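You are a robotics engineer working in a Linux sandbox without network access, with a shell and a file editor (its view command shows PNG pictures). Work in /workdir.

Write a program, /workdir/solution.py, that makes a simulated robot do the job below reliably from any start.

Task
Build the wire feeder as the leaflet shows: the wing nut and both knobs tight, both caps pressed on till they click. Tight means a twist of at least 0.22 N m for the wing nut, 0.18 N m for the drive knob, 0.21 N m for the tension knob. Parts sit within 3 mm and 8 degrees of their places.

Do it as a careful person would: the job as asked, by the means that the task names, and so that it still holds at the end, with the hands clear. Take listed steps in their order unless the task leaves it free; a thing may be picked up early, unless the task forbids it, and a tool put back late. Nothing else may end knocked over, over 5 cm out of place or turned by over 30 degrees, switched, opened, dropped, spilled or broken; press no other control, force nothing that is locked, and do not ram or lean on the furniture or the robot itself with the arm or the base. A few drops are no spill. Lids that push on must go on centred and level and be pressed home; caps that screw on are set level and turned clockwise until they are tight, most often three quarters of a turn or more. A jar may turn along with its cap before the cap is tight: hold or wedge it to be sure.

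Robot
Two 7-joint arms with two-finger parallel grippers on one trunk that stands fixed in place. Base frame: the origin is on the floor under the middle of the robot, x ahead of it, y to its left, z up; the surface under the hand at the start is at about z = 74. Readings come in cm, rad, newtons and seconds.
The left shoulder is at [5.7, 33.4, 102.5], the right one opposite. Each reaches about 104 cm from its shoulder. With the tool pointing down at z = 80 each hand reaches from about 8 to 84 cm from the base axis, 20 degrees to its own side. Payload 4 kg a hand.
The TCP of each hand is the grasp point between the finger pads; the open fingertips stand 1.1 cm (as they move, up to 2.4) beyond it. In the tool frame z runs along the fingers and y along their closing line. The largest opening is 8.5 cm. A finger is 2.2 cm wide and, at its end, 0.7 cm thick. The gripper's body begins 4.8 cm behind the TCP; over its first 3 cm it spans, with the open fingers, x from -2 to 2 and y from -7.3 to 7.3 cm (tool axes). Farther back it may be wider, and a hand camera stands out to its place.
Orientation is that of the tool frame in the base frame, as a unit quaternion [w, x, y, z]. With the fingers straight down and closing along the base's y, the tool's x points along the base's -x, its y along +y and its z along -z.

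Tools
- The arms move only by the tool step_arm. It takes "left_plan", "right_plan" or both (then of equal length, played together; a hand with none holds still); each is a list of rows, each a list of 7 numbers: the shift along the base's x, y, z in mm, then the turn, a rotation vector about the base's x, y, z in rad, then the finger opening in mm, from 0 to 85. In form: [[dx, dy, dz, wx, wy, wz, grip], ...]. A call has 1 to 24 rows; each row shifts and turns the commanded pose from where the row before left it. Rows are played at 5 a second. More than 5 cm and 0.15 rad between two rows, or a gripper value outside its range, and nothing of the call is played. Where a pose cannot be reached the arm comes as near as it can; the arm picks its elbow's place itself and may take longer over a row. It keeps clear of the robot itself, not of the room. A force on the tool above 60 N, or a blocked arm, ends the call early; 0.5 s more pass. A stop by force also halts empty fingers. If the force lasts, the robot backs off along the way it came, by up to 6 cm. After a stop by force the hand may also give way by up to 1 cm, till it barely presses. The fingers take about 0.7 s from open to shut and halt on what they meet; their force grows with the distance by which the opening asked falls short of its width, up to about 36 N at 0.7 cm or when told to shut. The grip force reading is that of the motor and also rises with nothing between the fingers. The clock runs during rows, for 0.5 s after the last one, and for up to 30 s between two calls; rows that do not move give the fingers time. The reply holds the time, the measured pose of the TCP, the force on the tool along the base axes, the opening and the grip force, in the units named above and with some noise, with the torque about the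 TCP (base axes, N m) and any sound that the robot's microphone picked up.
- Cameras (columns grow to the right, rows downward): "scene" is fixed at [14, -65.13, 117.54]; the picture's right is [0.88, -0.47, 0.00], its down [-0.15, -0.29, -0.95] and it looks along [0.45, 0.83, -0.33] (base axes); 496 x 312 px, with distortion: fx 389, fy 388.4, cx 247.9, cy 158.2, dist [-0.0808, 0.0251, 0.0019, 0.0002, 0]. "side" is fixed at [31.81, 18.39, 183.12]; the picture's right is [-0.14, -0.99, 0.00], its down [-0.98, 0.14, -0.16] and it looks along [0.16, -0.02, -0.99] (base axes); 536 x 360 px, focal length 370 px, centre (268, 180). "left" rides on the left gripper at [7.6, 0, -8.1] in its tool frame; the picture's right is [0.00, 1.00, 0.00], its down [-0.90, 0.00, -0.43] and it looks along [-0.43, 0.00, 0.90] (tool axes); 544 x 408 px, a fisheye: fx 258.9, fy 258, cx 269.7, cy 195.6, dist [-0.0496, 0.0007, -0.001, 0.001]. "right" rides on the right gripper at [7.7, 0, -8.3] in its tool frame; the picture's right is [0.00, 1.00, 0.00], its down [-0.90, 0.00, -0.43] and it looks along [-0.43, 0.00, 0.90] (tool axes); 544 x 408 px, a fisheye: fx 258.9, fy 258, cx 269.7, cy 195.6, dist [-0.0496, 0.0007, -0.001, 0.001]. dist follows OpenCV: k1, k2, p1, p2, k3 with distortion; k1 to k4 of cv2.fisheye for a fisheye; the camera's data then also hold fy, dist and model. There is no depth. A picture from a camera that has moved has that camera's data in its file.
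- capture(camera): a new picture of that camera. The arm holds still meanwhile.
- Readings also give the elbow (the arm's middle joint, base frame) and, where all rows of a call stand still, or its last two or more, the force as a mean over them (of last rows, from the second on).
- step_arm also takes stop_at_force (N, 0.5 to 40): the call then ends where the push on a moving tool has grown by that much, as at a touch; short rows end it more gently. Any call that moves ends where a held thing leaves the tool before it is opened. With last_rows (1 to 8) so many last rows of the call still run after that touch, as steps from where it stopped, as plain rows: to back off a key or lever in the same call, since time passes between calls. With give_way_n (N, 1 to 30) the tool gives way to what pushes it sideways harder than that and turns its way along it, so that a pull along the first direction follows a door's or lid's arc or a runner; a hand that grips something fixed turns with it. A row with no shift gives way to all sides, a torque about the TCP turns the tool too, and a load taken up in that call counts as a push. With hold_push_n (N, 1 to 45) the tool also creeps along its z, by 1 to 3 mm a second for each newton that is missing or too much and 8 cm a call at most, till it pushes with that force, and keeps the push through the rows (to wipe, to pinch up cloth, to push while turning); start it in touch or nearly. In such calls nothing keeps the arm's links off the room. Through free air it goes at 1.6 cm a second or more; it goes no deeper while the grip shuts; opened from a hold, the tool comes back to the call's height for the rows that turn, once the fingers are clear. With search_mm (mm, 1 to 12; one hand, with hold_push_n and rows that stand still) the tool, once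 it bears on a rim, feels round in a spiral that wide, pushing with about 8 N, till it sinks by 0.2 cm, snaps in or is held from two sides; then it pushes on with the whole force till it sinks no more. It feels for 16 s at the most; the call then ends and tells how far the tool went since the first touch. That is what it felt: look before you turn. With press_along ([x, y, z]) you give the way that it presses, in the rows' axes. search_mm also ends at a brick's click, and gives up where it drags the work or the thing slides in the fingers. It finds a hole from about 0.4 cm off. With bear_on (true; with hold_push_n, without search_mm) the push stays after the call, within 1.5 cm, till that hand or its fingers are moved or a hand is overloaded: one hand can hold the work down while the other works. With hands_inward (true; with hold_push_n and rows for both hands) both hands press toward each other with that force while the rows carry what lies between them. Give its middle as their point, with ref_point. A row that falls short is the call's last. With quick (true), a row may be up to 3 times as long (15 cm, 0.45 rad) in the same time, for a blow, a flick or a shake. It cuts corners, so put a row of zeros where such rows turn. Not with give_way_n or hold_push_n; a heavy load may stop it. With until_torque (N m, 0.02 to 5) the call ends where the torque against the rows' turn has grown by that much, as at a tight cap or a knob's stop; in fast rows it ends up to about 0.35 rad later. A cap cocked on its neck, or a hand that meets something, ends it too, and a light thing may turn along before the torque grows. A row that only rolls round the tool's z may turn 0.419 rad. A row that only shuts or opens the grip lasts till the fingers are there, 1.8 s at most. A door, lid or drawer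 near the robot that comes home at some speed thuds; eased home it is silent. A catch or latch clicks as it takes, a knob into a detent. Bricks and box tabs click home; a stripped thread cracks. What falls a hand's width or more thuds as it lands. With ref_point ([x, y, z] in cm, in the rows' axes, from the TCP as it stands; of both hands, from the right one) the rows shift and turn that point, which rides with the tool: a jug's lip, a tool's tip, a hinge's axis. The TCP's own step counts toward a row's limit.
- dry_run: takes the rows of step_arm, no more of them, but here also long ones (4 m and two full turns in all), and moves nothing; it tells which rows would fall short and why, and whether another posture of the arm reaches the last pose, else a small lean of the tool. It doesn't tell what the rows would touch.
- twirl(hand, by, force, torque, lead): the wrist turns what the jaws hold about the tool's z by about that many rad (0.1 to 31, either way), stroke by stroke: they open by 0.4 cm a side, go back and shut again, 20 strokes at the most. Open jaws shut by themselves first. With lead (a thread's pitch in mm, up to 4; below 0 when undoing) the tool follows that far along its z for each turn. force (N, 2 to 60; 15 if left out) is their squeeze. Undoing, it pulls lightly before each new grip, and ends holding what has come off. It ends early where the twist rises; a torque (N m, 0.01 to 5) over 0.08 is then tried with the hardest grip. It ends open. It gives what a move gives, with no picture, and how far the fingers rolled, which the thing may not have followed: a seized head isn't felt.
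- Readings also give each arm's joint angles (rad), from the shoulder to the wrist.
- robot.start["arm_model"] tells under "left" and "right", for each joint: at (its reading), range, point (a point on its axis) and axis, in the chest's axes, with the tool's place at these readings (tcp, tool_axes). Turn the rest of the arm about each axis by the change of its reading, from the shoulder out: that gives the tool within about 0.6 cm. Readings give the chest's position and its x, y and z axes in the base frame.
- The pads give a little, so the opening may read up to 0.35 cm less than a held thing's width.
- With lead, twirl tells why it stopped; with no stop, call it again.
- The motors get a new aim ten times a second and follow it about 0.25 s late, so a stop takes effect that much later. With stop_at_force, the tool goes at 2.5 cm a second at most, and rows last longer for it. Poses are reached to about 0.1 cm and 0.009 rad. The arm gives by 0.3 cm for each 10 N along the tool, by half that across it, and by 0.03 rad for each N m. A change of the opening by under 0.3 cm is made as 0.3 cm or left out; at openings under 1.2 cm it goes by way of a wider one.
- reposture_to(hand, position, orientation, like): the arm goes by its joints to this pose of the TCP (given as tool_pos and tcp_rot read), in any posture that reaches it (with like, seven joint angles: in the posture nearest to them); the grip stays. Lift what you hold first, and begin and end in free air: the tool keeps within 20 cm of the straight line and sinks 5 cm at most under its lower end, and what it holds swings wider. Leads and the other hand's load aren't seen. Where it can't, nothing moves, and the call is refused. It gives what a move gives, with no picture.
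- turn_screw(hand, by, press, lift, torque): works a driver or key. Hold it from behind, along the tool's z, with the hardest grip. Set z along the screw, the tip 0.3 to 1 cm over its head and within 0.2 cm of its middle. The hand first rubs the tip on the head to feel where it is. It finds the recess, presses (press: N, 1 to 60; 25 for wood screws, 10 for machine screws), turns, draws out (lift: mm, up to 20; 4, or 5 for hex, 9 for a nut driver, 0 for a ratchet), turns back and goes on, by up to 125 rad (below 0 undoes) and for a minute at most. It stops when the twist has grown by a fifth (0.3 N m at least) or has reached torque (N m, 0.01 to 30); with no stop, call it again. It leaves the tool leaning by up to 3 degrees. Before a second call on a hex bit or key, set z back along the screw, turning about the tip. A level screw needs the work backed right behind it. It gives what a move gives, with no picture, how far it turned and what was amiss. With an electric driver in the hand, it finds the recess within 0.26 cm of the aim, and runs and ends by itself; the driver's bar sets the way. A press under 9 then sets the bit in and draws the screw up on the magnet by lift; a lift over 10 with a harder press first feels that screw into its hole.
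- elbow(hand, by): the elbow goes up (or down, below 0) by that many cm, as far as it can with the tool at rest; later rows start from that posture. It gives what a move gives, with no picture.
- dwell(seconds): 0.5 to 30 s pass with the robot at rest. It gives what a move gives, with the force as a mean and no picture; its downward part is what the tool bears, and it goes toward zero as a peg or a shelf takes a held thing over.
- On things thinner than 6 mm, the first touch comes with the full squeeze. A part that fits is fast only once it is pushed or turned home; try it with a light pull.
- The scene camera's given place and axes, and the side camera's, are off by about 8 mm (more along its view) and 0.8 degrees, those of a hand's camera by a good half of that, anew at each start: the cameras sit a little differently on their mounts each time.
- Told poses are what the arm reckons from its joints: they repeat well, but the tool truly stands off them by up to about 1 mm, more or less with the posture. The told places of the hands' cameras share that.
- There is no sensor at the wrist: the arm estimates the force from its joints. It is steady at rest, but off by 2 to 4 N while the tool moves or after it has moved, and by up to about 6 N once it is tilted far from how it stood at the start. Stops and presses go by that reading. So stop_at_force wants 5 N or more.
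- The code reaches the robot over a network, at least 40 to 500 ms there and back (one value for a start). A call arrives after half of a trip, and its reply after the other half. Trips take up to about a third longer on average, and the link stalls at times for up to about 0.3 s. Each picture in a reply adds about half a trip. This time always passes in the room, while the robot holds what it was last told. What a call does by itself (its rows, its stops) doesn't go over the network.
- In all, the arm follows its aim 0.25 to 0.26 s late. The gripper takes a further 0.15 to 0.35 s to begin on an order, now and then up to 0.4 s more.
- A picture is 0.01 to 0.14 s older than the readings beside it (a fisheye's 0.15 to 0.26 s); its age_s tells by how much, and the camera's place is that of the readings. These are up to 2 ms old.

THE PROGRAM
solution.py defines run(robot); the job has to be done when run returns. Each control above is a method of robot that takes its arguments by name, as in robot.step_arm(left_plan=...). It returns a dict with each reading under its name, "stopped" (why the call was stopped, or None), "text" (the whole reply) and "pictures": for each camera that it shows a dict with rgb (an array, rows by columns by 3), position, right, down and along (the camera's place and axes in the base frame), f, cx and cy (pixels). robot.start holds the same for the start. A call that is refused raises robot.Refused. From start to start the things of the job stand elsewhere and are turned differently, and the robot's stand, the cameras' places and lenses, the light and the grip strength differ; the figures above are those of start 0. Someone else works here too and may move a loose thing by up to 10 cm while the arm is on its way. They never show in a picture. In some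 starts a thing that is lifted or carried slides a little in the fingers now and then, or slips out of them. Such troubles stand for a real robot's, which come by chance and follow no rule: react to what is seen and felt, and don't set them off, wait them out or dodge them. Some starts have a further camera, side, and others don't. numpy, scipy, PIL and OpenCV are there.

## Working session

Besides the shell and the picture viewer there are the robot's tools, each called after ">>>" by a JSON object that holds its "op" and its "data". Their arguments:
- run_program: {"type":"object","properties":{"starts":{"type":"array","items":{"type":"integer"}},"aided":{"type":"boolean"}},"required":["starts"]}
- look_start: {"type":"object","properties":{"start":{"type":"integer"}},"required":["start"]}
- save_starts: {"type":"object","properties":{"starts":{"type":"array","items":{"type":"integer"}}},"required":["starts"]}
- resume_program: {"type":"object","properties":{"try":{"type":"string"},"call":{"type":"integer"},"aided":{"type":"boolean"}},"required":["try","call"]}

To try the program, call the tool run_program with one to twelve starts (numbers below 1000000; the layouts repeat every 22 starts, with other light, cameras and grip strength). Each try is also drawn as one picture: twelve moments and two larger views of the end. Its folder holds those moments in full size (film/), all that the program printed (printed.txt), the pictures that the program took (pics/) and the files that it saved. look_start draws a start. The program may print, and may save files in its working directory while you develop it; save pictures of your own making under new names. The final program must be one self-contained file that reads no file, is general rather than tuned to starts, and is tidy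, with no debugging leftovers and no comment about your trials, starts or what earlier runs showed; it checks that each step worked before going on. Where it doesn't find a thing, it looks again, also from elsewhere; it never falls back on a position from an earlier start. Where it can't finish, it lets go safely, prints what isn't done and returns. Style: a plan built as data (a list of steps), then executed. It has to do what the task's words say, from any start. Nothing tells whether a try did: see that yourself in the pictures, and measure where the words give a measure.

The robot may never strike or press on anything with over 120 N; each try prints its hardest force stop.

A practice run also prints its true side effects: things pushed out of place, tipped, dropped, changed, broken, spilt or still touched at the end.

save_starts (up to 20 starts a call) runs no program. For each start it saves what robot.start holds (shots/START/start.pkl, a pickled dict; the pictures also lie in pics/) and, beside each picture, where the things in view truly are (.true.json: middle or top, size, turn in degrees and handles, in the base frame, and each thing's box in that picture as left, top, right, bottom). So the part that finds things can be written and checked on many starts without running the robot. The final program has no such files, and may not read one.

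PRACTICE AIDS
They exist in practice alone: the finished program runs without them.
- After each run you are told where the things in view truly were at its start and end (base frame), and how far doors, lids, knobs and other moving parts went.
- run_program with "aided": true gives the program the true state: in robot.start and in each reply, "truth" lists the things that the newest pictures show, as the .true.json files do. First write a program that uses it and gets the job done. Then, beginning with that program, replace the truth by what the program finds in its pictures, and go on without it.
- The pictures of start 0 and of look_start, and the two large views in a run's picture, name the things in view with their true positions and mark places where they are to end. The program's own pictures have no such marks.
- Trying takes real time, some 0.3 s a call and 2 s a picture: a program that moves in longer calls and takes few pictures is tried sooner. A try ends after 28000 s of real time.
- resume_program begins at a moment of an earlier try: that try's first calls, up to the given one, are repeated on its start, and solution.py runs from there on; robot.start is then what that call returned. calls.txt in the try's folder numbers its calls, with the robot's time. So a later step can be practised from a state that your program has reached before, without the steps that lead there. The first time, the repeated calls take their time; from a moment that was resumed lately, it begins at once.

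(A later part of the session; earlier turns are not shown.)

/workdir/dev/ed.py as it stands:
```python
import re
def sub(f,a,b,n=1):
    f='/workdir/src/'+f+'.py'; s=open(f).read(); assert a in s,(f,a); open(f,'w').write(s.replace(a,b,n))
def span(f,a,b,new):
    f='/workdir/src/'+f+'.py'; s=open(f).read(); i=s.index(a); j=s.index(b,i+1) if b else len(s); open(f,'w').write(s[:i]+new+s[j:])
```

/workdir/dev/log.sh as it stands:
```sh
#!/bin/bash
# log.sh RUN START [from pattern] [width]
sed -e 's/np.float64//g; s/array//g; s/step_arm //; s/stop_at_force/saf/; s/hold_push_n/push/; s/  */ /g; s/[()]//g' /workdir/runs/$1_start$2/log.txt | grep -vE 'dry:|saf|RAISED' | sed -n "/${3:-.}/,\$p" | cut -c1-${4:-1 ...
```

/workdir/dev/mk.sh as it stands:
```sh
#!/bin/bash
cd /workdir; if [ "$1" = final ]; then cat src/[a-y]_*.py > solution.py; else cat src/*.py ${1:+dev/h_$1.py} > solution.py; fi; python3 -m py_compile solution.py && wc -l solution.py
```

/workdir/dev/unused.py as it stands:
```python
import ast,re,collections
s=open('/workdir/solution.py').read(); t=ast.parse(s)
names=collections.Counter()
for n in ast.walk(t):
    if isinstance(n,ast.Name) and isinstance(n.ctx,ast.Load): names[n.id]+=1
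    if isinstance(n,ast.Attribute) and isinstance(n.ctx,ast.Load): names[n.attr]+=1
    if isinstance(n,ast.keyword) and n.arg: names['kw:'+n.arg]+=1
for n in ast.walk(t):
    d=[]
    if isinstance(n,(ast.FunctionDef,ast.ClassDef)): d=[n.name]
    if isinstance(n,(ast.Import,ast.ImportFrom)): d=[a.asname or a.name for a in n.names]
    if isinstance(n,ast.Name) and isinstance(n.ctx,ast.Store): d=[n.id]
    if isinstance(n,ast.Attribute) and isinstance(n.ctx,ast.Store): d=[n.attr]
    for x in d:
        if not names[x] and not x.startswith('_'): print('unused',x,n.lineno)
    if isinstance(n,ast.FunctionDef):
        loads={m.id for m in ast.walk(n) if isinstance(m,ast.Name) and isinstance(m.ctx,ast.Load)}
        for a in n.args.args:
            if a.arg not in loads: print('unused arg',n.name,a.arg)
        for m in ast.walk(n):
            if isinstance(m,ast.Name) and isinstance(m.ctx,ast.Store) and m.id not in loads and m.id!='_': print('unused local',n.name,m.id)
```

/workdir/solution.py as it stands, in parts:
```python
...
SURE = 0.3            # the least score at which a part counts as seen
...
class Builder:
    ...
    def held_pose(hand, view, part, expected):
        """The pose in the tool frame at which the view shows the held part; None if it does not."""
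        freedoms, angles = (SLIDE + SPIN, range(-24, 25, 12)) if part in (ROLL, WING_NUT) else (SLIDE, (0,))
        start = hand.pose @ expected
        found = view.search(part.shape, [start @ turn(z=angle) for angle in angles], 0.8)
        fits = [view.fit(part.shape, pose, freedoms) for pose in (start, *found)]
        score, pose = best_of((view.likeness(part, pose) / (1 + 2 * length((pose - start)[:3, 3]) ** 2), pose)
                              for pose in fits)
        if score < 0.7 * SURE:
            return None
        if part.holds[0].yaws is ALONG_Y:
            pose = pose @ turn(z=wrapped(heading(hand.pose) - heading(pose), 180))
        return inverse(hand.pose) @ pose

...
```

```bash
cd /workdir; ls runs | tail -3; dev/log.sh 063 247 . 240 | head -60
```

```text
062_start755
062_start762
063_start247
1066.3 #34 sight 12 views 11s missing [] WRONG 'drive roll', [ 69.93, -45.41, 75.48], 90, 'TRUE [55.4, 2.0, 80.4] yaw 176.0 tilt 0'
1066.3 #34 found pin 0.435 [0.37, 0.51, 0.28, 0.24, 0.3]
1066.3 #34 survey 12.7s [56.95 9.01 78.71] -90.17236955844692 missing []
1066.3 #34 found drive roll 1 False [ 69.93, -45.41, 75.48], 90 TRUE [55.4, 2.0, 80.4] yaw 176.0 tilt 0
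1066.3 #35 DRIVE ROLL plan 0.6s right stage ROUGH drive roll cost 6.7 [ 69.44 -45.61 77.28 -155.13 -20. ] [ 69.67 -29.47 77.29 -180. -20. ] 
1086.0 #37 locate 0s False 0.33 [ 69.07 -44.92 75.48] 90 90 TRUE [55.4, 2.0, 80.4] yaw 176.0 tilt 0
1086.0 #38 DRIVE ROLL plan 0.4s right stage ROUGH drive roll cost 6.4 [ 69.23 -44.29 77.05 -105.36 0. ] [ 67.86 -33.87 77.06 -105. 0. ] 
1091.9 #40 locate 0s False 0.46 [ 70.07 -45.42 75.48] 90 179 TRUE [55.4, 2.0, 80.4] yaw 176.0 tilt 0
1091.9 #41 DRIVE ROLL plan 0.5s right stage ROUGH drive roll cost 7.2 [ 70.59 -45.58 77.05 -196.38 0. ] [ 67.71 -33.95 77.06 -90. 0. ] 
1100.1 #44 !! the drive roll is not where it was
1182.1 #78 sight 12 views 43s missing [] WRONG 'drive roll', [ 69.88, -45.56, 75.48], 90, 'TRUE [55.4, 2.0, 80.4] yaw 176.0 tilt 0'
1182.1 #78 found pin 0.435 [0.39, 0.52, 0.25, 0.19, 0.31]
1182.1 #78 survey 45.1s [56.95 9. 78.71] -90.17724253018565 missing []
1182.1 #78 found drive roll 2 False [ 69.88, -45.56, 75.48], 90 TRUE [55.4, 2.0, 80.4] yaw 176.0 tilt 0
1182.1 #79 DRIVE ROLL plan 0.6s right stage ROUGH drive roll cost 7.9 [ 70.67 -45.67 77.22 -187.84 10. ] [ 65.2 -28.7 77.23 -90. 10. ] 
1219.5 #81 !! the drive roll is not where it was
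1368.7 #139 sight 20 views 48s missing [] WRONG 'drive roll', [22.89, 27.06, 75.26], 30, 'TRUE [55.4, 2.0, 80.4] yaw 176.0 tilt 0'
1368.7 #139 found pin 0.435 [0.41, 0.42, 0.53, 0.33, 0.3]
1368.7 #139 survey 51.9s [56.93 9.01 78.71] -89.89422453506027 missing []
1368.7 #139 found drive roll 3 False [22.89, 27.06, 75.26], 30 TRUE [55.4, 2.0, 80.4] yaw 176.0 tilt 0
1368.7 #140 DRIVE ROLL plan 0.3s right stage cost 6.0 [ 22.92 27.05 76.8 -188.47 0. ] [ 32. 27.31 76.75 -240. 30. ] 
1408.2 #143 !! the drive roll is not where it was
1691.0 #251 sight 40 views 69s missing [] WRONG 'drive roll', [57.48, -1.99, 79.4 ], 0, 'TRUE [55.4, 2.0, 80.4] yaw 176.0 tilt 0'
1691.0 #251 found pin 0.435 [0.41, 0.47, 0.52, 0.34, 0.29]
1691.0 #251 survey 75.3s [56.92 9.01 78.71] -89.90969937190754 missing []
1691.0 #251 found drive roll 4 False [57.48, -1.99, 79.4 ], 0 TRUE [55.4, 2.0, 80.4] yaw 176.0 tilt 0
1732.4 #255 DRIVE ROLL plan 3.2s left stage ROUGH drive roll cost 9.4 [57.48 -1.99 81.33 90.21 0. ] [55.1 -9.5 76.54 90. 0. ] 
1742.4 #259 !! the drive roll is not where it was
2019.6 #366 sight 40 views 66s missing [] WRONG 'drive roll', [ 49.39, -34.84, 75.48], 90, 'TRUE [55.4, 2.0, 80.4] yaw 176.0 tilt 0'
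2019.6 #366 found pin 0.435 [0.43, 0.48, 0.54, 0.37, 0.33]
2019.6 #366 survey 71.5s [56.93 9.01 78.71] -89.92971532471893 missing []
2019.6 #366 found drive roll 5 False [ 49.39, -34.84, 75.48], 90 TRUE [55.4, 2.0, 80.4] yaw 176.0 tilt 0
2019.6 #367 DRIVE ROLL plan 0.7s right stage ROUGH drive roll cost 1.5 [ 49.39 -34.84 77.14 -181.47 0. ] [ 45.1 -32. 77.15 -75. 0. ] 
2054.8 #369 !! the drive roll is not where it was
2054.8 #369 !! Not done drive roll
2063.7 #371 END cpu 268
```

```bash
cd /workdir; cat > /tmp/e.py <<'EOF'
exec(open('dev/ed.py').read())
sub('g_build', """        if score < 0.7 * SURE:
            del self.bench.fitted[step.part]
""", """        if score < 0.5 * SURE:      # bare metal hardly stands out from the top plate
            del self.bench.fitted[step.part]
""")
EOF
python3 /tmp/e.py; dev/mk.sh final; awk 'length>120' solution.py; python3 dev/unused.py; grep -nE "truth|open\(|pickle|import " solution.py; cp solution.py dev/final_v2.py; md5sum solution.py
```

```text
1896 solution.py
5:from collections import Counter
6:from dataclasses import dataclass, replace
7:from functools import cached_property, lru_cache
8:from itertools import groupby, islice, product
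10:import cv2
11:import numpy as np
12:from scipy.ndimage import gaussian_filter1d, maximum_filter1d
13:from scipy.optimize import least_squares, linear_sum_assignment
14:from scipy.spatial import ConvexHull
15:from scipy.spatial.transform import Rotation
36f3ebf08916d43336800f56c321d009  solution.py
```

>>> {"op": "run_program", "data": {"starts": [1012,1013,1014,1015,1016,1017,1018,1019,1020,1021,1022], "aided": false}}

```text
start 1012: the program ran to its end; ended at 1558 s after 818 calls; force stops 0; side effects: none; picture: runs/064_start1012/film.png
truly, at the start (base frame, cm): brake disc middle [40.3, 30.3, 74.5], turned -179.0 degrees; small wire spool middle [56.2, 44.1, 76.9], turned -16.0 degrees; spool washer middle [69.3, 25.9, 74.5], turned -46.0 degrees; brake spring middle [46.9, 13.7, 75.0], turned 3.0 degrees; inlet guide middle [67.0, -16.9, 75.3], turned -168.0 degrees; outlet guide middle [48.8, -5.3, 75.3], turned -91.0 degrees; shaft spacer middle [44.7, 5.2, 74.5], turned 1.0 degrees; drive roll middle [52.6, -12.8, 74.6], turned 166.0 degrees; pressure arm middle [75.1, 13.5, 75.5], turned 118.0 degrees; pressure roller middle [63.0, -10.1, 74.6], turned 114.0 degrees; wing nut middle [66.9, 37.9, 74.8], turned 132.0 degrees; drive knob middle [69.9, -10.5, 75.4], turned 75.0 degrees; roller cap middle [71.2, 1.3, 74.7], turned -7.0 degrees; pivot cap middle [34.8, -2.1, 74.8], turned -73.0 degrees; tension knob middle [78.2, -13.6, 75.5], turned 135.0 degrees; short tube middle [54.3, -23.7, 75.2], turned 0.0 degrees
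truly, at the end (base frame, cm): brake disc middle [57.0, 21.5, 79.3], turned -153.0 degrees; small wire spool middle [57.0, 21.5, 82.7], turned -37.0 degrees; spool washer middle [57.0, 21.5, 86.1], turned -72.0 degrees; brake spring middle [56.9, 21.6, 87.6], turned -39.0 degrees; inlet guide middle [57.0, 11.9, 80.1], turned -90.0 degrees; outlet guide middle [57.0, 1.9, 80.1], turned -91.0 degrees; shaft spacer middle [55.4, 7.0, 79.3], turned -32.0 degrees; drive roll middle [55.4, 7.0, 80.4], turned 176.0 degrees; pressure arm middle [60.2, 6.9, 80.3], turned -90.0 degrees; pressure roller middle [58.6, 7.0, 80.4], turned 39.0 degrees; wing nut middle [57.0, 21.5, 89.6], turned 90.0 degrees; drive knob middle [55.4, 7.0, 82.4], turned 30.0 degrees; roller cap middle [58.6, 7.0, 81.8], turned 8.0 degrees; pivot cap middle [61.8, 11.2, 80.6], turned -58.0 degrees; tension knob middle [61.8, 2.5, 81.3], turned 114.0 degrees; magnet middle [47.5, 57.0, 75.7], turned -90.0 degrees
the fingers did not find the wing nut

start 1013: the program ran to its end; ended at 1392 s after 799 calls; force stops 0; side effects: none; picture: runs/064_start1013/film.png
truly, at the start (base frame, cm): brake disc middle [41.9, 21.1, 74.5], turned -82.0 degrees; small wire spool middle [47.1, 37.3, 76.9], turned 94.0 degrees; spool washer middle [65.7, 34.5, 74.5], turned 71.0 degrees; brake spring middle [73.5, 26.1, 75.0], turned 54.0 degrees; inlet guide middle [51.5, -8.5, 75.3], turned -65.0 degrees; outlet guide middle [60.7, -8.9, 75.3], turned -53.0 degrees; shaft spacer middle [68.6, -7.7, 74.5], turned 46.0 degrees; drive roll middle [69.7, 14.7, 74.6], turned -80.0 degrees; pressure arm middle [77.5, -20.0, 75.5], turned 3.0 degrees; pressure roller middle [39.7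, -5.0, 74.6], turned 17.0 degrees; wing nut middle [45.6, 9.9, 74.8], turned -156.0 degrees; drive knob middle [41.8, 0.6, 75.4], turned -66.0 degrees; roller cap middle [45.2, -14.8, 74.7], turned 12.0 degrees; pivot cap middle [71.4, 2.5, 74.8], turned 114.0 degrees; tension knob middle [66.4, -13.1, 75.5], turned 163.0 degrees; short tube middle [54.3, -23.7, 75.2], turned 0.0 degrees
truly, at the end (base frame, cm): brake disc middle [57.0, 21.6, 79.3], turned -54.0 degrees; small wire spool middle [57.0, 21.5, 82.7], turned 75.0 degrees; spool washer middle [57.0, 21.5, 86.1], turned 65.0 degrees; brake spring middle [57.0, 21.7, 87.6], turned 35.0 degrees; inlet guide middle [57.0, 11.9, 80.1], turned -90.0 degrees; outlet guide middle [57.0, 1.9, 80.1], turned -90.0 degrees; shaft spacer middle [55.4, 7.0, 79.3], turned 59.0 degrees; drive roll middle [55.5, 7.0, 80.4], turned 176.0 degrees; pressure arm middle [60.3, 6.8, 80.3], turned -90.0 degrees; pressure roller middle [58.6, 6.9, 80.4], turned 47.0 degrees; wing nut middle [57.0, 21.5, 89.6], turned -61.0 degrees; drive knob middle [55.5, 7.0, 82.4], turned -44.0 degrees; roller cap middle [58.6, 7.0, 81.8], turned 43.0 degrees; pivot cap middle [61.8, 11.2, 80.6], turned 114.0 degrees; tension knob middle [61.8, 2.5, 81.3], turned 133.0 degrees; magnet middle [47.5, 57.0, 75.7], turned -90.0 degrees
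the fingers did not find the brake spring

start 1014: the program ran to its end; ended at 1322 s after 806 calls; force stops 0; side effects: none; picture: runs/064_start1014/film.png
truly, at the start (base frame, cm): brake disc middle [75.0, 30.0, 74.5], turned -166.0 degrees; small wire spool middle [49.9, 39.0, 76.9], turned 59.0 degrees; spool washer middle [74.4, 13.9, 74.5], turned -37.0 degrees; brake spring middle [68.0, 35.3, 75.0], turned 58.0 degrees; inlet guide middle [45.2, 4.4, 75.3], turned 118.0 degrees; outlet guide middle [59.3, -15.5, 75.3], turned -4.0 degrees; shaft spacer middle [44.7, -12.7, 74.5], turned 170.0 degrees; drive roll middle [74.3, -13.5, 74.6], turned 38.0 degrees; pressure arm middle [77.8, -0.6, 75.5], turned -21.0 degrees; pressure roller middle [73.9, 7.4, 74.6], turned 122.0 degrees; wing nut middle [43.5, 14.1, 74.8], turned -170.0 degrees; drive knob middle [60.9, -8.3, 75.4], turned 103.0 degrees; roller cap middle [69.4, -17.8, 74.7], turned 54.0 degrees; pivot cap middle [81.0, 14.6, 74.8], turned -39.0 degrees; tension knob middle [50.4, -3.4, 75.5], turned -77.0 degrees; feeder base middle [62.0, 14.0, 82.0], turned -90.0 degrees
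truly, at the end (base frame, cm): brake disc middle [62.0, 21.5, 79.3], turned -169.0 degrees; small wire spool middle [62.1, 21.5, 82.7], turned 38.0 degrees; spool washer middle [62.1, 21.4, 86.1], turned -63.0 degrees; brake spring middle [62.1, 21.6, 87.6], turned 62.0 degrees; inlet guide middle [62.0, 11.9, 80.1], turned -90.0 degrees; outlet guide middle [62.0, 1.9, 80.1], turned -90.0 degrees; shaft spacer middle [60.5, 7.0, 79.3], turned 154.0 degrees; drive roll middle [60.5, 7.0, 80.4], turned 86.0 degrees; pressure arm middle [65.3, 6.9, 80.3], turned -90.0 degrees; pressure roller middle [63.6, 7.0, 80.4], turned 138.0 degrees; wing nut middle [62.0, 21.5, 89.6], turned 85.0 degrees; drive knob middle [60.5, 7.0, 82.4], turned 39.0 degrees; roller cap middle [63.6, 7.0, 81.8], turned 25.0 degrees; pivot cap middle [66.8, 11.2, 80.6], turned -55.0 degrees; tension knob middle [66.8, 2.5, 81.3], turned -135.0 degrees; magnet middle [52.5, 57.0, 75.7], turned -90.0 degrees

start 1015: the program ran to its end; ended at 1340 s after 851 calls; force stops 0; side effects: none; picture: runs/064_start1015/film.png
truly, at the start (base frame, cm): brake disc middle [57.1, 22.5, 74.5], turned 131.0 degrees; small wire spool middle [41.3, 10.1, 76.9], turned -36.0 degrees; spool washer middle [62.3, 15.1, 74.5], turned -116.0 degrees; brake spring middle [75.4, 14.5, 75.0], turned 55.0 degrees; inlet guide middle [46.5, -31.1, 75.3], turned 141.0 degrees; outlet guide middle [35.9, -15.5, 75.3], turned 67.0 degrees; shaft spacer middle [42.0, -8.2, 74.5], turned -165.0 degrees; drive roll middle [42.6, -21.9, 74.6], turned -99.0 degrees; pressure arm middle [87.6, -35.3, 75.5], turned 51.0 degrees; pressure roller middle [53.7, -25.7, 74.6], turned 145.0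 degrees; wing nut middle [62.3, -29.0, 74.8], turned -31.0 degrees; drive knob middle [73.8, -4.2, 75.4], turned -85.0 degrees; roller cap middle [70.4, 0.0, 74.7], turned 169.0 degrees; pivot cap middle [68.1, -23.4, 74.8], turned 88.0 degrees; tension knob middle [76.0, -17.3, 75.5], turned -21.0 degrees; magnet middle [47.5, 37.0, 75.7], turned -90.0 degrees
truly, at the end (base frame, cm): brake disc middle [57.1, 1.6, 79.3], turned 128.0 degrees; small wire spool middle [57.0, 1.5, 82.7], turned -56.0 degrees; spool washer middle [57.1, 1.5, 86.1], turned -171.0 degrees; brake spring middle [57.0, 1.7, 87.6], turned 67.0 degrees; inlet guide middle [57.0, -8.1, 80.1], turned -90.0 degrees; outlet guide middle [57.1, -18.1, 80.1], turned -90.0 degrees; shaft spacer middle [55.5, -13.0, 79.3], turned -152.0 degrees; drive roll middle [55.5, -13.0, 80.4], turned -94.0 degrees; pressure arm middle [60.3, -13.1, 80.3], turned -90.0 degrees; pressure roller middle [58.6, -13.0, 80.4], turned 81.0 degrees; wing nut middle [57.0, 1.5, 89.6], turned 85.0 degrees; drive knob middle [55.5, -13.0, 82.4], turned -142.0 degrees; roller cap middle [58.6, -13.0, 81.8], turned 154.0 degrees; pivot cap middle [61.8, -8.8, 80.6], turned 73.0 degrees; tension knob middle [61.8, -17.5, 81.3], turned -54.0 degrees; magnet middle [47.5, 37.0, 75.7], turned -90.0 degrees

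start 1016: the program ran to its end; ended at 1397 s after 859 calls; force stops 0; side effects: none; picture: runs/064_start1016/film.png
truly, at the start (base frame, cm): brake disc middle [83.9, 44.4, 74.5], turned 148.0 degrees; small wire spool middle [58.4, 40.2, 76.9], turned -67.0 degrees; spool washer middle [71.2, 35.9, 74.5], turned 108.0 degrees; brake spring middle [78.4, 22.7, 75.0], turned 40.0 degrees; inlet guide middle [39.9, -17.4, 75.3], turned -17.0 degrees; outlet guide middle [75.4, -15.0, 75.3], turned -19.0 degrees; shaft spacer middle [69.5, 22.5, 74.5], turned -31.0 degrees; drive roll middle [64.0, -9.0, 74.6], turned -30.0 degrees; pressure arm middle [69.7, 8.8, 75.5], turned -93.0 degrees; pressure roller middle [63.9, -20.3, 74.6], turned -171.0 degrees; wing nut middle [72.8, -0.6, 74.8], turned -85.0 degrees; drive knob middle [63.1, -3.5, 75.4], turned 117.0 degrees; roller cap middle [68.8, 29.6, 74.7], turned 92.0 degrees; pivot cap middle [46.4, -3.9, 74.8], turned -132.0 degrees; tension knob middle [44.2, 5.0, 75.5], turned 109.0 degrees; magnet middle [47.5, 57.0, 75.7], turned -90.0 degrees
truly, at the end (base frame, cm): brake disc middle [57.1, 21.5, 79.3], turned 83.0 degrees; small wire spool middle [57.0, 21.5, 82.7], turned -88.0 degrees; spool washer middle [57.0, 21.4, 86.1], turned 111.0 degrees; brake spring middle [57.0, 21.5, 87.6], turned 14.0 degrees; inlet guide middle [57.0, 11.9, 80.1], turned -90.0 degrees; outlet guide middle [57.0, 1.9, 80.1], turned -90.0 degrees; shaft spacer middle [55.5, 7.0, 79.3], turned -48.0 degrees; drive roll middle [55.5, 7.0, 80.4], turned -4.0 degrees; pressure arm middle [60.2, 6.9, 80.3], turned -90.0 degrees; pressure roller middle [58.5, 7.0, 80.4], turned 112.0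 degrees; wing nut middle [57.0, 21.5, 89.6], turned -91.0 degrees; drive knob middle [55.5, 7.0, 82.4], turned 80.0 degrees; roller cap middle [58.6, 7.1, 81.8], turned 137.0 degrees; pivot cap middle [61.8, 11.2, 80.6], turned -117.0 degrees; tension knob middle [61.8, 2.5, 81.3], turned 49.0 degrees; magnet middle [47.5, 57.0, 75.7], turned -90.0 degrees

start 1017: the program ran to its end; ended at 1341 s after 801 calls; force stops 0; side effects: none; picture: runs/064_start1017/film.png
truly, at the start (base frame, cm): brake disc middle [72.7, 24.5, 74.5], turned -165.0 degrees; small wire spool middle [42.9, 30.5, 76.9], turned 96.0 degrees; spool washer middle [58.7, 30.2, 74.5], turned -42.0 degrees; brake spring middle [75.2, 36.1, 75.0], turned -27.0 degrees; inlet guide middle [57.5, -12.5, 75.3], turned -38.0 degrees; outlet guide middle [50.0, -15.3, 75.3], turned -40.0 degrees; shaft spacer middle [73.1, -8.6, 74.5], turned 94.0 degrees; drive roll middle [55.3, -20.8, 74.6], turned 176.0 degrees; pressure arm middle [74.1, 9.9, 75.5], turned 65.0 degrees; pressure roller middle [41.8, -15.3, 74.6], turned 76.0 degrees; wing nut middle [67.7, 31.1, 74.8], turned 26.0 degrees; drive knob middle [44.3, 12.7, 75.4], turned -20.0 degrees; roller cap middle [68.4, -6.7, 74.7], turned 78.0 degrees; pivot cap middle [63.3, -13.1, 74.8], turned 31.0 degrees; tension knob middle [79.6, -20.8, 75.5], turned 33.0 degrees; short tube middle [54.3, -28.7, 75.2], turned 0.0 degrees
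truly, at the end (base frame, cm): brake disc middle [56.9, 16.5, 79.3], turned 146.0 degrees; small wire spool middle [56.9, 16.5, 82.7], turned 74.0 degrees; spool washer middle [57.0, 16.5, 86.1], turned -54.0 degrees; brake spring middle [57.0, 16.5, 87.6], turned -25.0 degrees; inlet guide middle [57.0, 7.0, 80.1], turned -90.0 degrees; outlet guide middle [57.0, -3.1, 80.1], turned -90.0 degrees; shaft spacer middle [55.4, 2.0, 79.3], turned 122.0 degrees; drive roll middle [55.4, 2.0, 80.4], turned 176.0 degrees; pressure arm middle [60.2, 1.9, 80.3], turned -90.0 degrees; pressure roller middle [58.6, 2.0, 80.4], turned 46.0 degrees; wing nut middle [57.0, 16.5, 89.6], turned 79.0 degrees; drive knob middle [55.4, 2.0, 82.4], turned -81.0 degrees; roller cap middle [58.6, 2.0, 81.8], turned 78.0 degrees; pivot cap middle [61.8, 6.2, 80.6], turned 16.0 degrees; tension knob middle [61.8, -2.5, 81.3], turned 11.0 degrees; magnet middle [47.5, 52.0, 75.7], turned -90.0 degrees

start 1018: the program ran to its end; ended at 1284 s after 803 calls; force stops 0; side effects: none; picture: runs/064_start1018/film.png
truly, at the start (base frame, cm): brake disc middle [54.3, 35.7, 74.5], turned 113.0 degrees; small wire spool middle [61.0, 25.4, 76.9], turned -82.0 degrees; spool washer middle [74.3, 21.3, 74.5], turned -31.0 degrees; brake spring middle [73.8, 30.2, 75.0], turned 51.0 degrees; inlet guide middle [41.8, 0.2, 75.3], turned -144.0 degrees; outlet guide middle [61.0, -26.9, 75.3], turned 109.0 degrees; shaft spacer middle [74.8, -9.1, 74.5], turned 8.0 degrees; drive roll middle [82.3, -27.2, 74.6], turned 15.0 degrees; pressure arm middle [73.9, 4.2, 75.5], turned -51.0 degrees; pressure roller middle [45.5, -27.3, 74.6], turned -105.0 degrees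; wing nut middle [51.5, 26.3, 74.8], turned -164.0 degrees; drive knob middle [45.8, 11.3, 75.4], turned -111.0 degrees; roller cap middle [50.7, -22.1, 74.7], turned -152.0 degrees; pivot cap middle [65.8, -22.0, 74.8], turned 66.0 degrees; tension knob middle [70.4, -28.1, 75.5], turned -44.0 degrees; short tube middle [54.3, -33.7, 75.2], turned 0.0 degrees
truly, at the end (base frame, cm): brake disc middle [57.0, 11.4, 79.3], turned 17.0 degrees; small wire spool middle [57.0, 11.5, 82.7], turned -105.0 degrees; spool washer middle [57.1, 11.4, 86.1], turned -44.0 degrees; brake spring middle [57.0, 11.4, 87.6], turned 53.0 degrees; inlet guide middle [57.0, 1.9, 80.1], turned -90.0 degrees; outlet guide middle [57.0, -8.2, 80.1], turned -90.0 degrees; shaft spacer middle [55.4, -3.1, 79.3], turned 65.0 degrees; drive roll middle [55.5, -3.0, 80.4], turned 86.0 degrees; pressure arm middle [60.3, -3.2, 80.3], turned -90.0 degrees; pressure roller middle [58.6, -3.1, 80.4], turned -135.0 degrees; wing nut middle [57.0, 11.5, 89.6], turned -101.0 degrees; drive knob middle [55.5, -3.0, 82.4], turned 170.0 degrees; roller cap middle [58.6, -3.0, 81.9], turned 178.0 degrees; pivot cap middle [61.8, 1.2, 80.7], turned 51.0 degrees; tension knob middle [61.8, -7.5, 81.3], turned -100.0 degrees; magnet middle [47.5, 47.0, 75.7], turned -90.0 degrees

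start 1019: the program ran to its end; ended at 1445 s after 796 calls; force stops 0; side effects: none; picture: runs/064_start1019/film.png
truly, at the start (base frame, cm): brake disc middle [72.5, 20.4, 74.5], turned -172.0 degrees; small wire spool middle [61.2, 27.3, 76.9], turned 22.0 degrees; spool washer middle [43.3, 33.6, 74.5], turned 157.0 degrees; brake spring middle [72.6, 29.9, 75.0], turned 26.0 degrees; inlet guide middle [72.1, -15.4, 75.3], turned 164.0 degrees; outlet guide middle [53.6, -21.1, 75.3], turned -132.0 degrees; shaft spacer middle [61.7, -28.0, 74.5], turned -152.0 degrees; drive roll middle [35.7, -16.6, 74.6], turned -167.0 degrees; pressure arm middle [73.1, -1.1, 75.5], turned -140.0 degrees; pressure roller middle [40.3, -2.2, 74.6], turned -157.0 degrees; wing nut middle [77.7, 7.9, 74.8], turned 10.0 degrees; drive knob middle [71.6, -28.6, 75.4], turned 147.0 degrees; roller cap middle [69.6, -23.4, 74.7], turned -19.0 degrees; pivot cap middle [63.4, -14.7, 74.8], turned 16.0 degrees; tension knob middle [71.4, 11.9, 75.5], turned -109.0 degrees; short tube middle [54.3, -33.7, 75.2], turned 0.0 degrees
truly, at the end (base frame, cm): brake disc middle [57.1, 11.5, 79.3], turned 137.0 degrees; small wire spool middle [57.0, 11.5, 82.7], turned 0.0 degrees; spool washer middle [57.1, 11.6, 86.1], turned 145.0 degrees; brake spring middle [57.0, 11.6, 87.6], turned 28.0 degrees; inlet guide middle [57.0, 1.9, 80.1], turned -91.0 degrees; outlet guide middle [57.0, -8.1, 80.1], turned -90.0 degrees; shaft spacer middle [55.5, -3.0, 79.3], turned -169.0 degrees; drive roll middle [55.5, -3.0, 80.4], turned -94.0 degrees; pressure arm middle [60.3, -3.1, 80.3], turned -90.0 degrees; pressure roller middle [58.6, -3.0, 80.4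], turned -172.0 degrees; wing nut middle [57.0, 11.5, 89.6], turned -92.0 degrees; drive knob middle [55.5, -3.0, 82.4], turned 86.0 degrees; roller cap middle [58.6, -3.0, 81.8], turned -49.0 degrees; pivot cap middle [61.8, 1.2, 80.6], turned -16.0 degrees; tension knob middle [61.8, -7.5, 81.3], turned -176.0 degrees; magnet middle [47.5, 47.0, 75.7], turned -90.0 degrees

start 1020: the program ran to its end; ended at 1405 s after 844 calls; force stops 0; side effects: none; picture: runs/064_start1020/film.png
truly, at the start (base frame, cm): brake disc middle [68.5, 27.2, 74.5], turned -26.0 degrees; small wire spool middle [44.7, 27.1, 76.9], turned -58.0 degrees; spool washer middle [69.2, 35.0, 74.5], turned -103.0 degrees; brake spring middle [54.4, 30.0, 75.0], turned -22.0 degrees; inlet guide middle [50.4, -18.8, 75.3], turned -95.0 degrees; outlet guide middle [67.3, -30.9, 75.3], turned -103.0 degrees; shaft spacer middle [69.5, 12.2, 74.5], turned -15.0 degrees; drive roll middle [55.4, -29.0, 74.6], turned 111.0 degrees; pressure arm middle [71.6, -4.0, 75.5], turned 60.0 degrees; pressure roller middle [66.5, -15.5, 74.6], turned -146.0 degrees; wing nut middle [67.5, 18.5, 74.8], turned -78.0 degrees; drive knob middle [46.7, -13.5, 75.4], turned -77.0 degrees; roller cap middle [46.0, -20.5, 74.7], turned -127.0 degrees; pivot cap middle [80.5, -25.4, 74.8], turned -147.0 degrees; tension knob middle [78.7, -16.5, 75.5], turned 4.0 degrees; magnet middle [47.5, 47.0, 75.7], turned -90.0 degrees
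truly, at the end (base frame, cm): brake disc middle [56.9, 11.6, 79.3], turned -76.0 degrees; small wire spool middle [57.0, 11.5, 82.7], turned -80.0 degrees; spool washer middle [57.0, 11.5, 86.1], turned -115.0 degrees; brake spring middle [56.9, 11.4, 87.6], turned -19.0 degrees; inlet guide middle [57.0, 1.9, 80.1], turned -90.0 degrees; outlet guide middle [57.0, -8.1, 80.1], turned -90.0 degrees; shaft spacer middle [55.5, -3.0, 79.3], turned -32.0 degrees; drive roll middle [55.4, -3.0, 80.4], turned 86.0 degrees; pressure arm middle [60.2, -3.1, 80.3], turned -90.0 degrees; pressure roller middle [58.6, -3.0, 80.4], turned 125.0 degrees; wing nut middle [57.0, 11.5, 89.6], turned -105.0 degrees; drive knob middle [55.4, -3.0, 82.4], turned -137.0 degrees; roller cap middle [58.6, -3.0, 81.9], turned -156.0 degrees; pivot cap middle [61.8, 1.2, 80.7], turned -151.0 degrees; tension knob middle [61.8, -7.5, 81.3], turned -21.0 degrees; magnet middle [47.5, 47.0, 75.7], turned -90.0 degrees
the pivot cap slipped out of the fingers

start 1021: the program ran to its end; ended at 1476 s after 876 calls; force stops 0; side effects: none; picture: runs/064_start1021/film.png
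truly, at the start (base frame, cm): brake disc middle [73.3, 29.4, 74.5], turned -53.0 degrees; small wire spool middle [57.6, 25.1, 76.9], turned 98.0 degrees; spool washer middle [35.8, 11.2, 74.5], turned -100.0 degrees; brake spring middle [38.2, -5.0, 75.0], turned 147.0 degrees; inlet guide middle [79.1, -21.4, 75.3], turned -39.0 degrees; outlet guide middle [75.9, -12.4, 75.3], turned 176.0 degrees; shaft spacer middle [72.9, -23.8, 74.5], turned -54.0 degrees; drive roll middle [67.6, -24.8, 74.6], turned -49.0 degrees; pressure arm middle [72.7, -6.1, 75.5], turned -5.0 degrees; pressure roller middle [44.8, -23.6, 74.6], turned -66.0 degrees; wing nut middle [69.7, 4.7, 74.8], turned -164.0 degrees; drive knob middle [69.7, -35.2, 75.4], turned -126.0 degrees; roller cap middle [79.2, 10.8, 74.7], turned 147.0 degrees; pivot cap middle [55.3, -25.9, 74.8], turned 143.0 degrees; tension knob middle [60.4, -28.9, 75.5], turned 103.0 degrees; short tube middle [54.3, -38.7, 75.2], turned 0.0 degrees
truly, at the end (base frame, cm): brake disc middle [57.0, 6.6, 79.3], turned -118.0 degrees; small wire spool middle [57.1, 6.5, 82.7], turned 74.0 degrees; spool washer middle [57.0, 6.6, 86.1], turned -115.0 degrees; brake spring middle [57.1, 6.6, 87.5], turned 145.0 degrees; inlet guide middle [57.0, -3.0, 80.1], turned -90.0 degrees; outlet guide middle [57.0, -13.0, 80.1], turned -90.0 degrees; shaft spacer middle [55.5, -8.0, 79.3], turned -43.0 degrees; drive roll middle [55.5, -8.0, 80.4], turned -4.0 degrees; pressure arm middle [60.3, -8.1, 80.3], turned -90.0 degrees; pressure roller middle [58.6, -8.0, 80.4], turned -95.0 degrees; wing nut middle [57.0, 6.5, 89.6], turned 63.0 degrees; drive knob middle [55.5, -8.0, 82.4], turned 162.0 degrees; roller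 cap middle [58.6, -8.0, 81.8], turned 147.0 degrees; pivot cap middle [61.8, -3.8, 80.6], turned 141.0 degrees; tension knob middle [61.8, -12.5, 81.3], turned 58.0 degrees; magnet middle [47.5, 42.0, 75.7], turned -90.0 degrees

start 1022: the program ran to its end; ended at 1587 s after 866 calls; force stops 0; side effects: none; picture: runs/064_start1022/film.png
truly, at the start (base frame, cm): brake disc middle [66.5, 13.9, 74.5], turned -118.0 degrees; small wire spool middle [33.4, 16.0, 76.9], turned 144.0 degrees; spool washer middle [46.5, 22.1, 74.5], turned -14.0 degrees; brake spring middle [70.4, 20.7, 75.0], turned -82.0 degrees; inlet guide middle [61.1, -33.8, 75.3], turned -39.0 degrees; outlet guide middle [59.7, -29.2, 75.3], turned -14.0 degrees; shaft spacer middle [62.2, -23.7, 74.5], turned -79.0 degrees; drive roll middle [51.3, -27.4, 74.6], turned -171.0 degrees; pressure arm middle [69.1, -9.6, 75.5], turned -91.0 degrees; pressure roller middle [43.5, -34.9, 74.6], turned 14.0 degrees; wing nut middle [40.2, 3.1, 74.8], turned 5.0 degrees; drive knob middle [37.7, -7.4, 75.4], turned -14.0 degrees; roller cap middle [74.5, -11.9, 74.7], turned 2.0 degrees; pivot cap middle [72.4, -30.6, 74.8], turned -82.0 degrees; tension knob middle [73.9, -21.8, 75.5], turned -128.0 degrees; feeder base middle [57.0, -6.0, 82.0], turned -90.0 degrees
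truly, at the end (base frame, cm): brake disc middle [57.0, 1.5, 79.3], turned 147.0 degrees; small wire spool middle [57.0, 1.5, 82.7], turned 121.0 degrees; spool washer middle [57.0, 1.5, 86.1], turned -29.0 degrees; brake spring middle [57.1, 1.6, 87.5], turned -67.0 degrees; inlet guide middle [57.0, -8.1, 80.1], turned -90.0 degrees; outlet guide middle [57.0, -18.1, 80.1], turned -90.0 degrees; shaft spacer middle [55.4, -13.0, 79.3], turned -111.0 degrees; drive roll middle [55.4, -13.0, 80.4], turned 176.0 degrees; pressure arm middle [60.2, -13.1, 80.3], turned -90.0 degrees; pressure roller middle [58.6, -13.0, 80.4], turned -15.0 degrees; wing nut middle [57.0, 1.5, 89.6], turned 68.0 degrees; drive knob middle [55.4, -13.0, 82.4], turned -83.0 degrees; roller cap middle [58.6, -13.0, 81.9], turned -29.0 degrees; pivot cap middle [61.8, -8.8, 80.6], turned -97.0 degrees; tension knob middle [61.8, -17.5, 81.3], turned -165.0 degrees; magnet middle [47.5, 37.0, 75.7], turned -90.0 degrees
```

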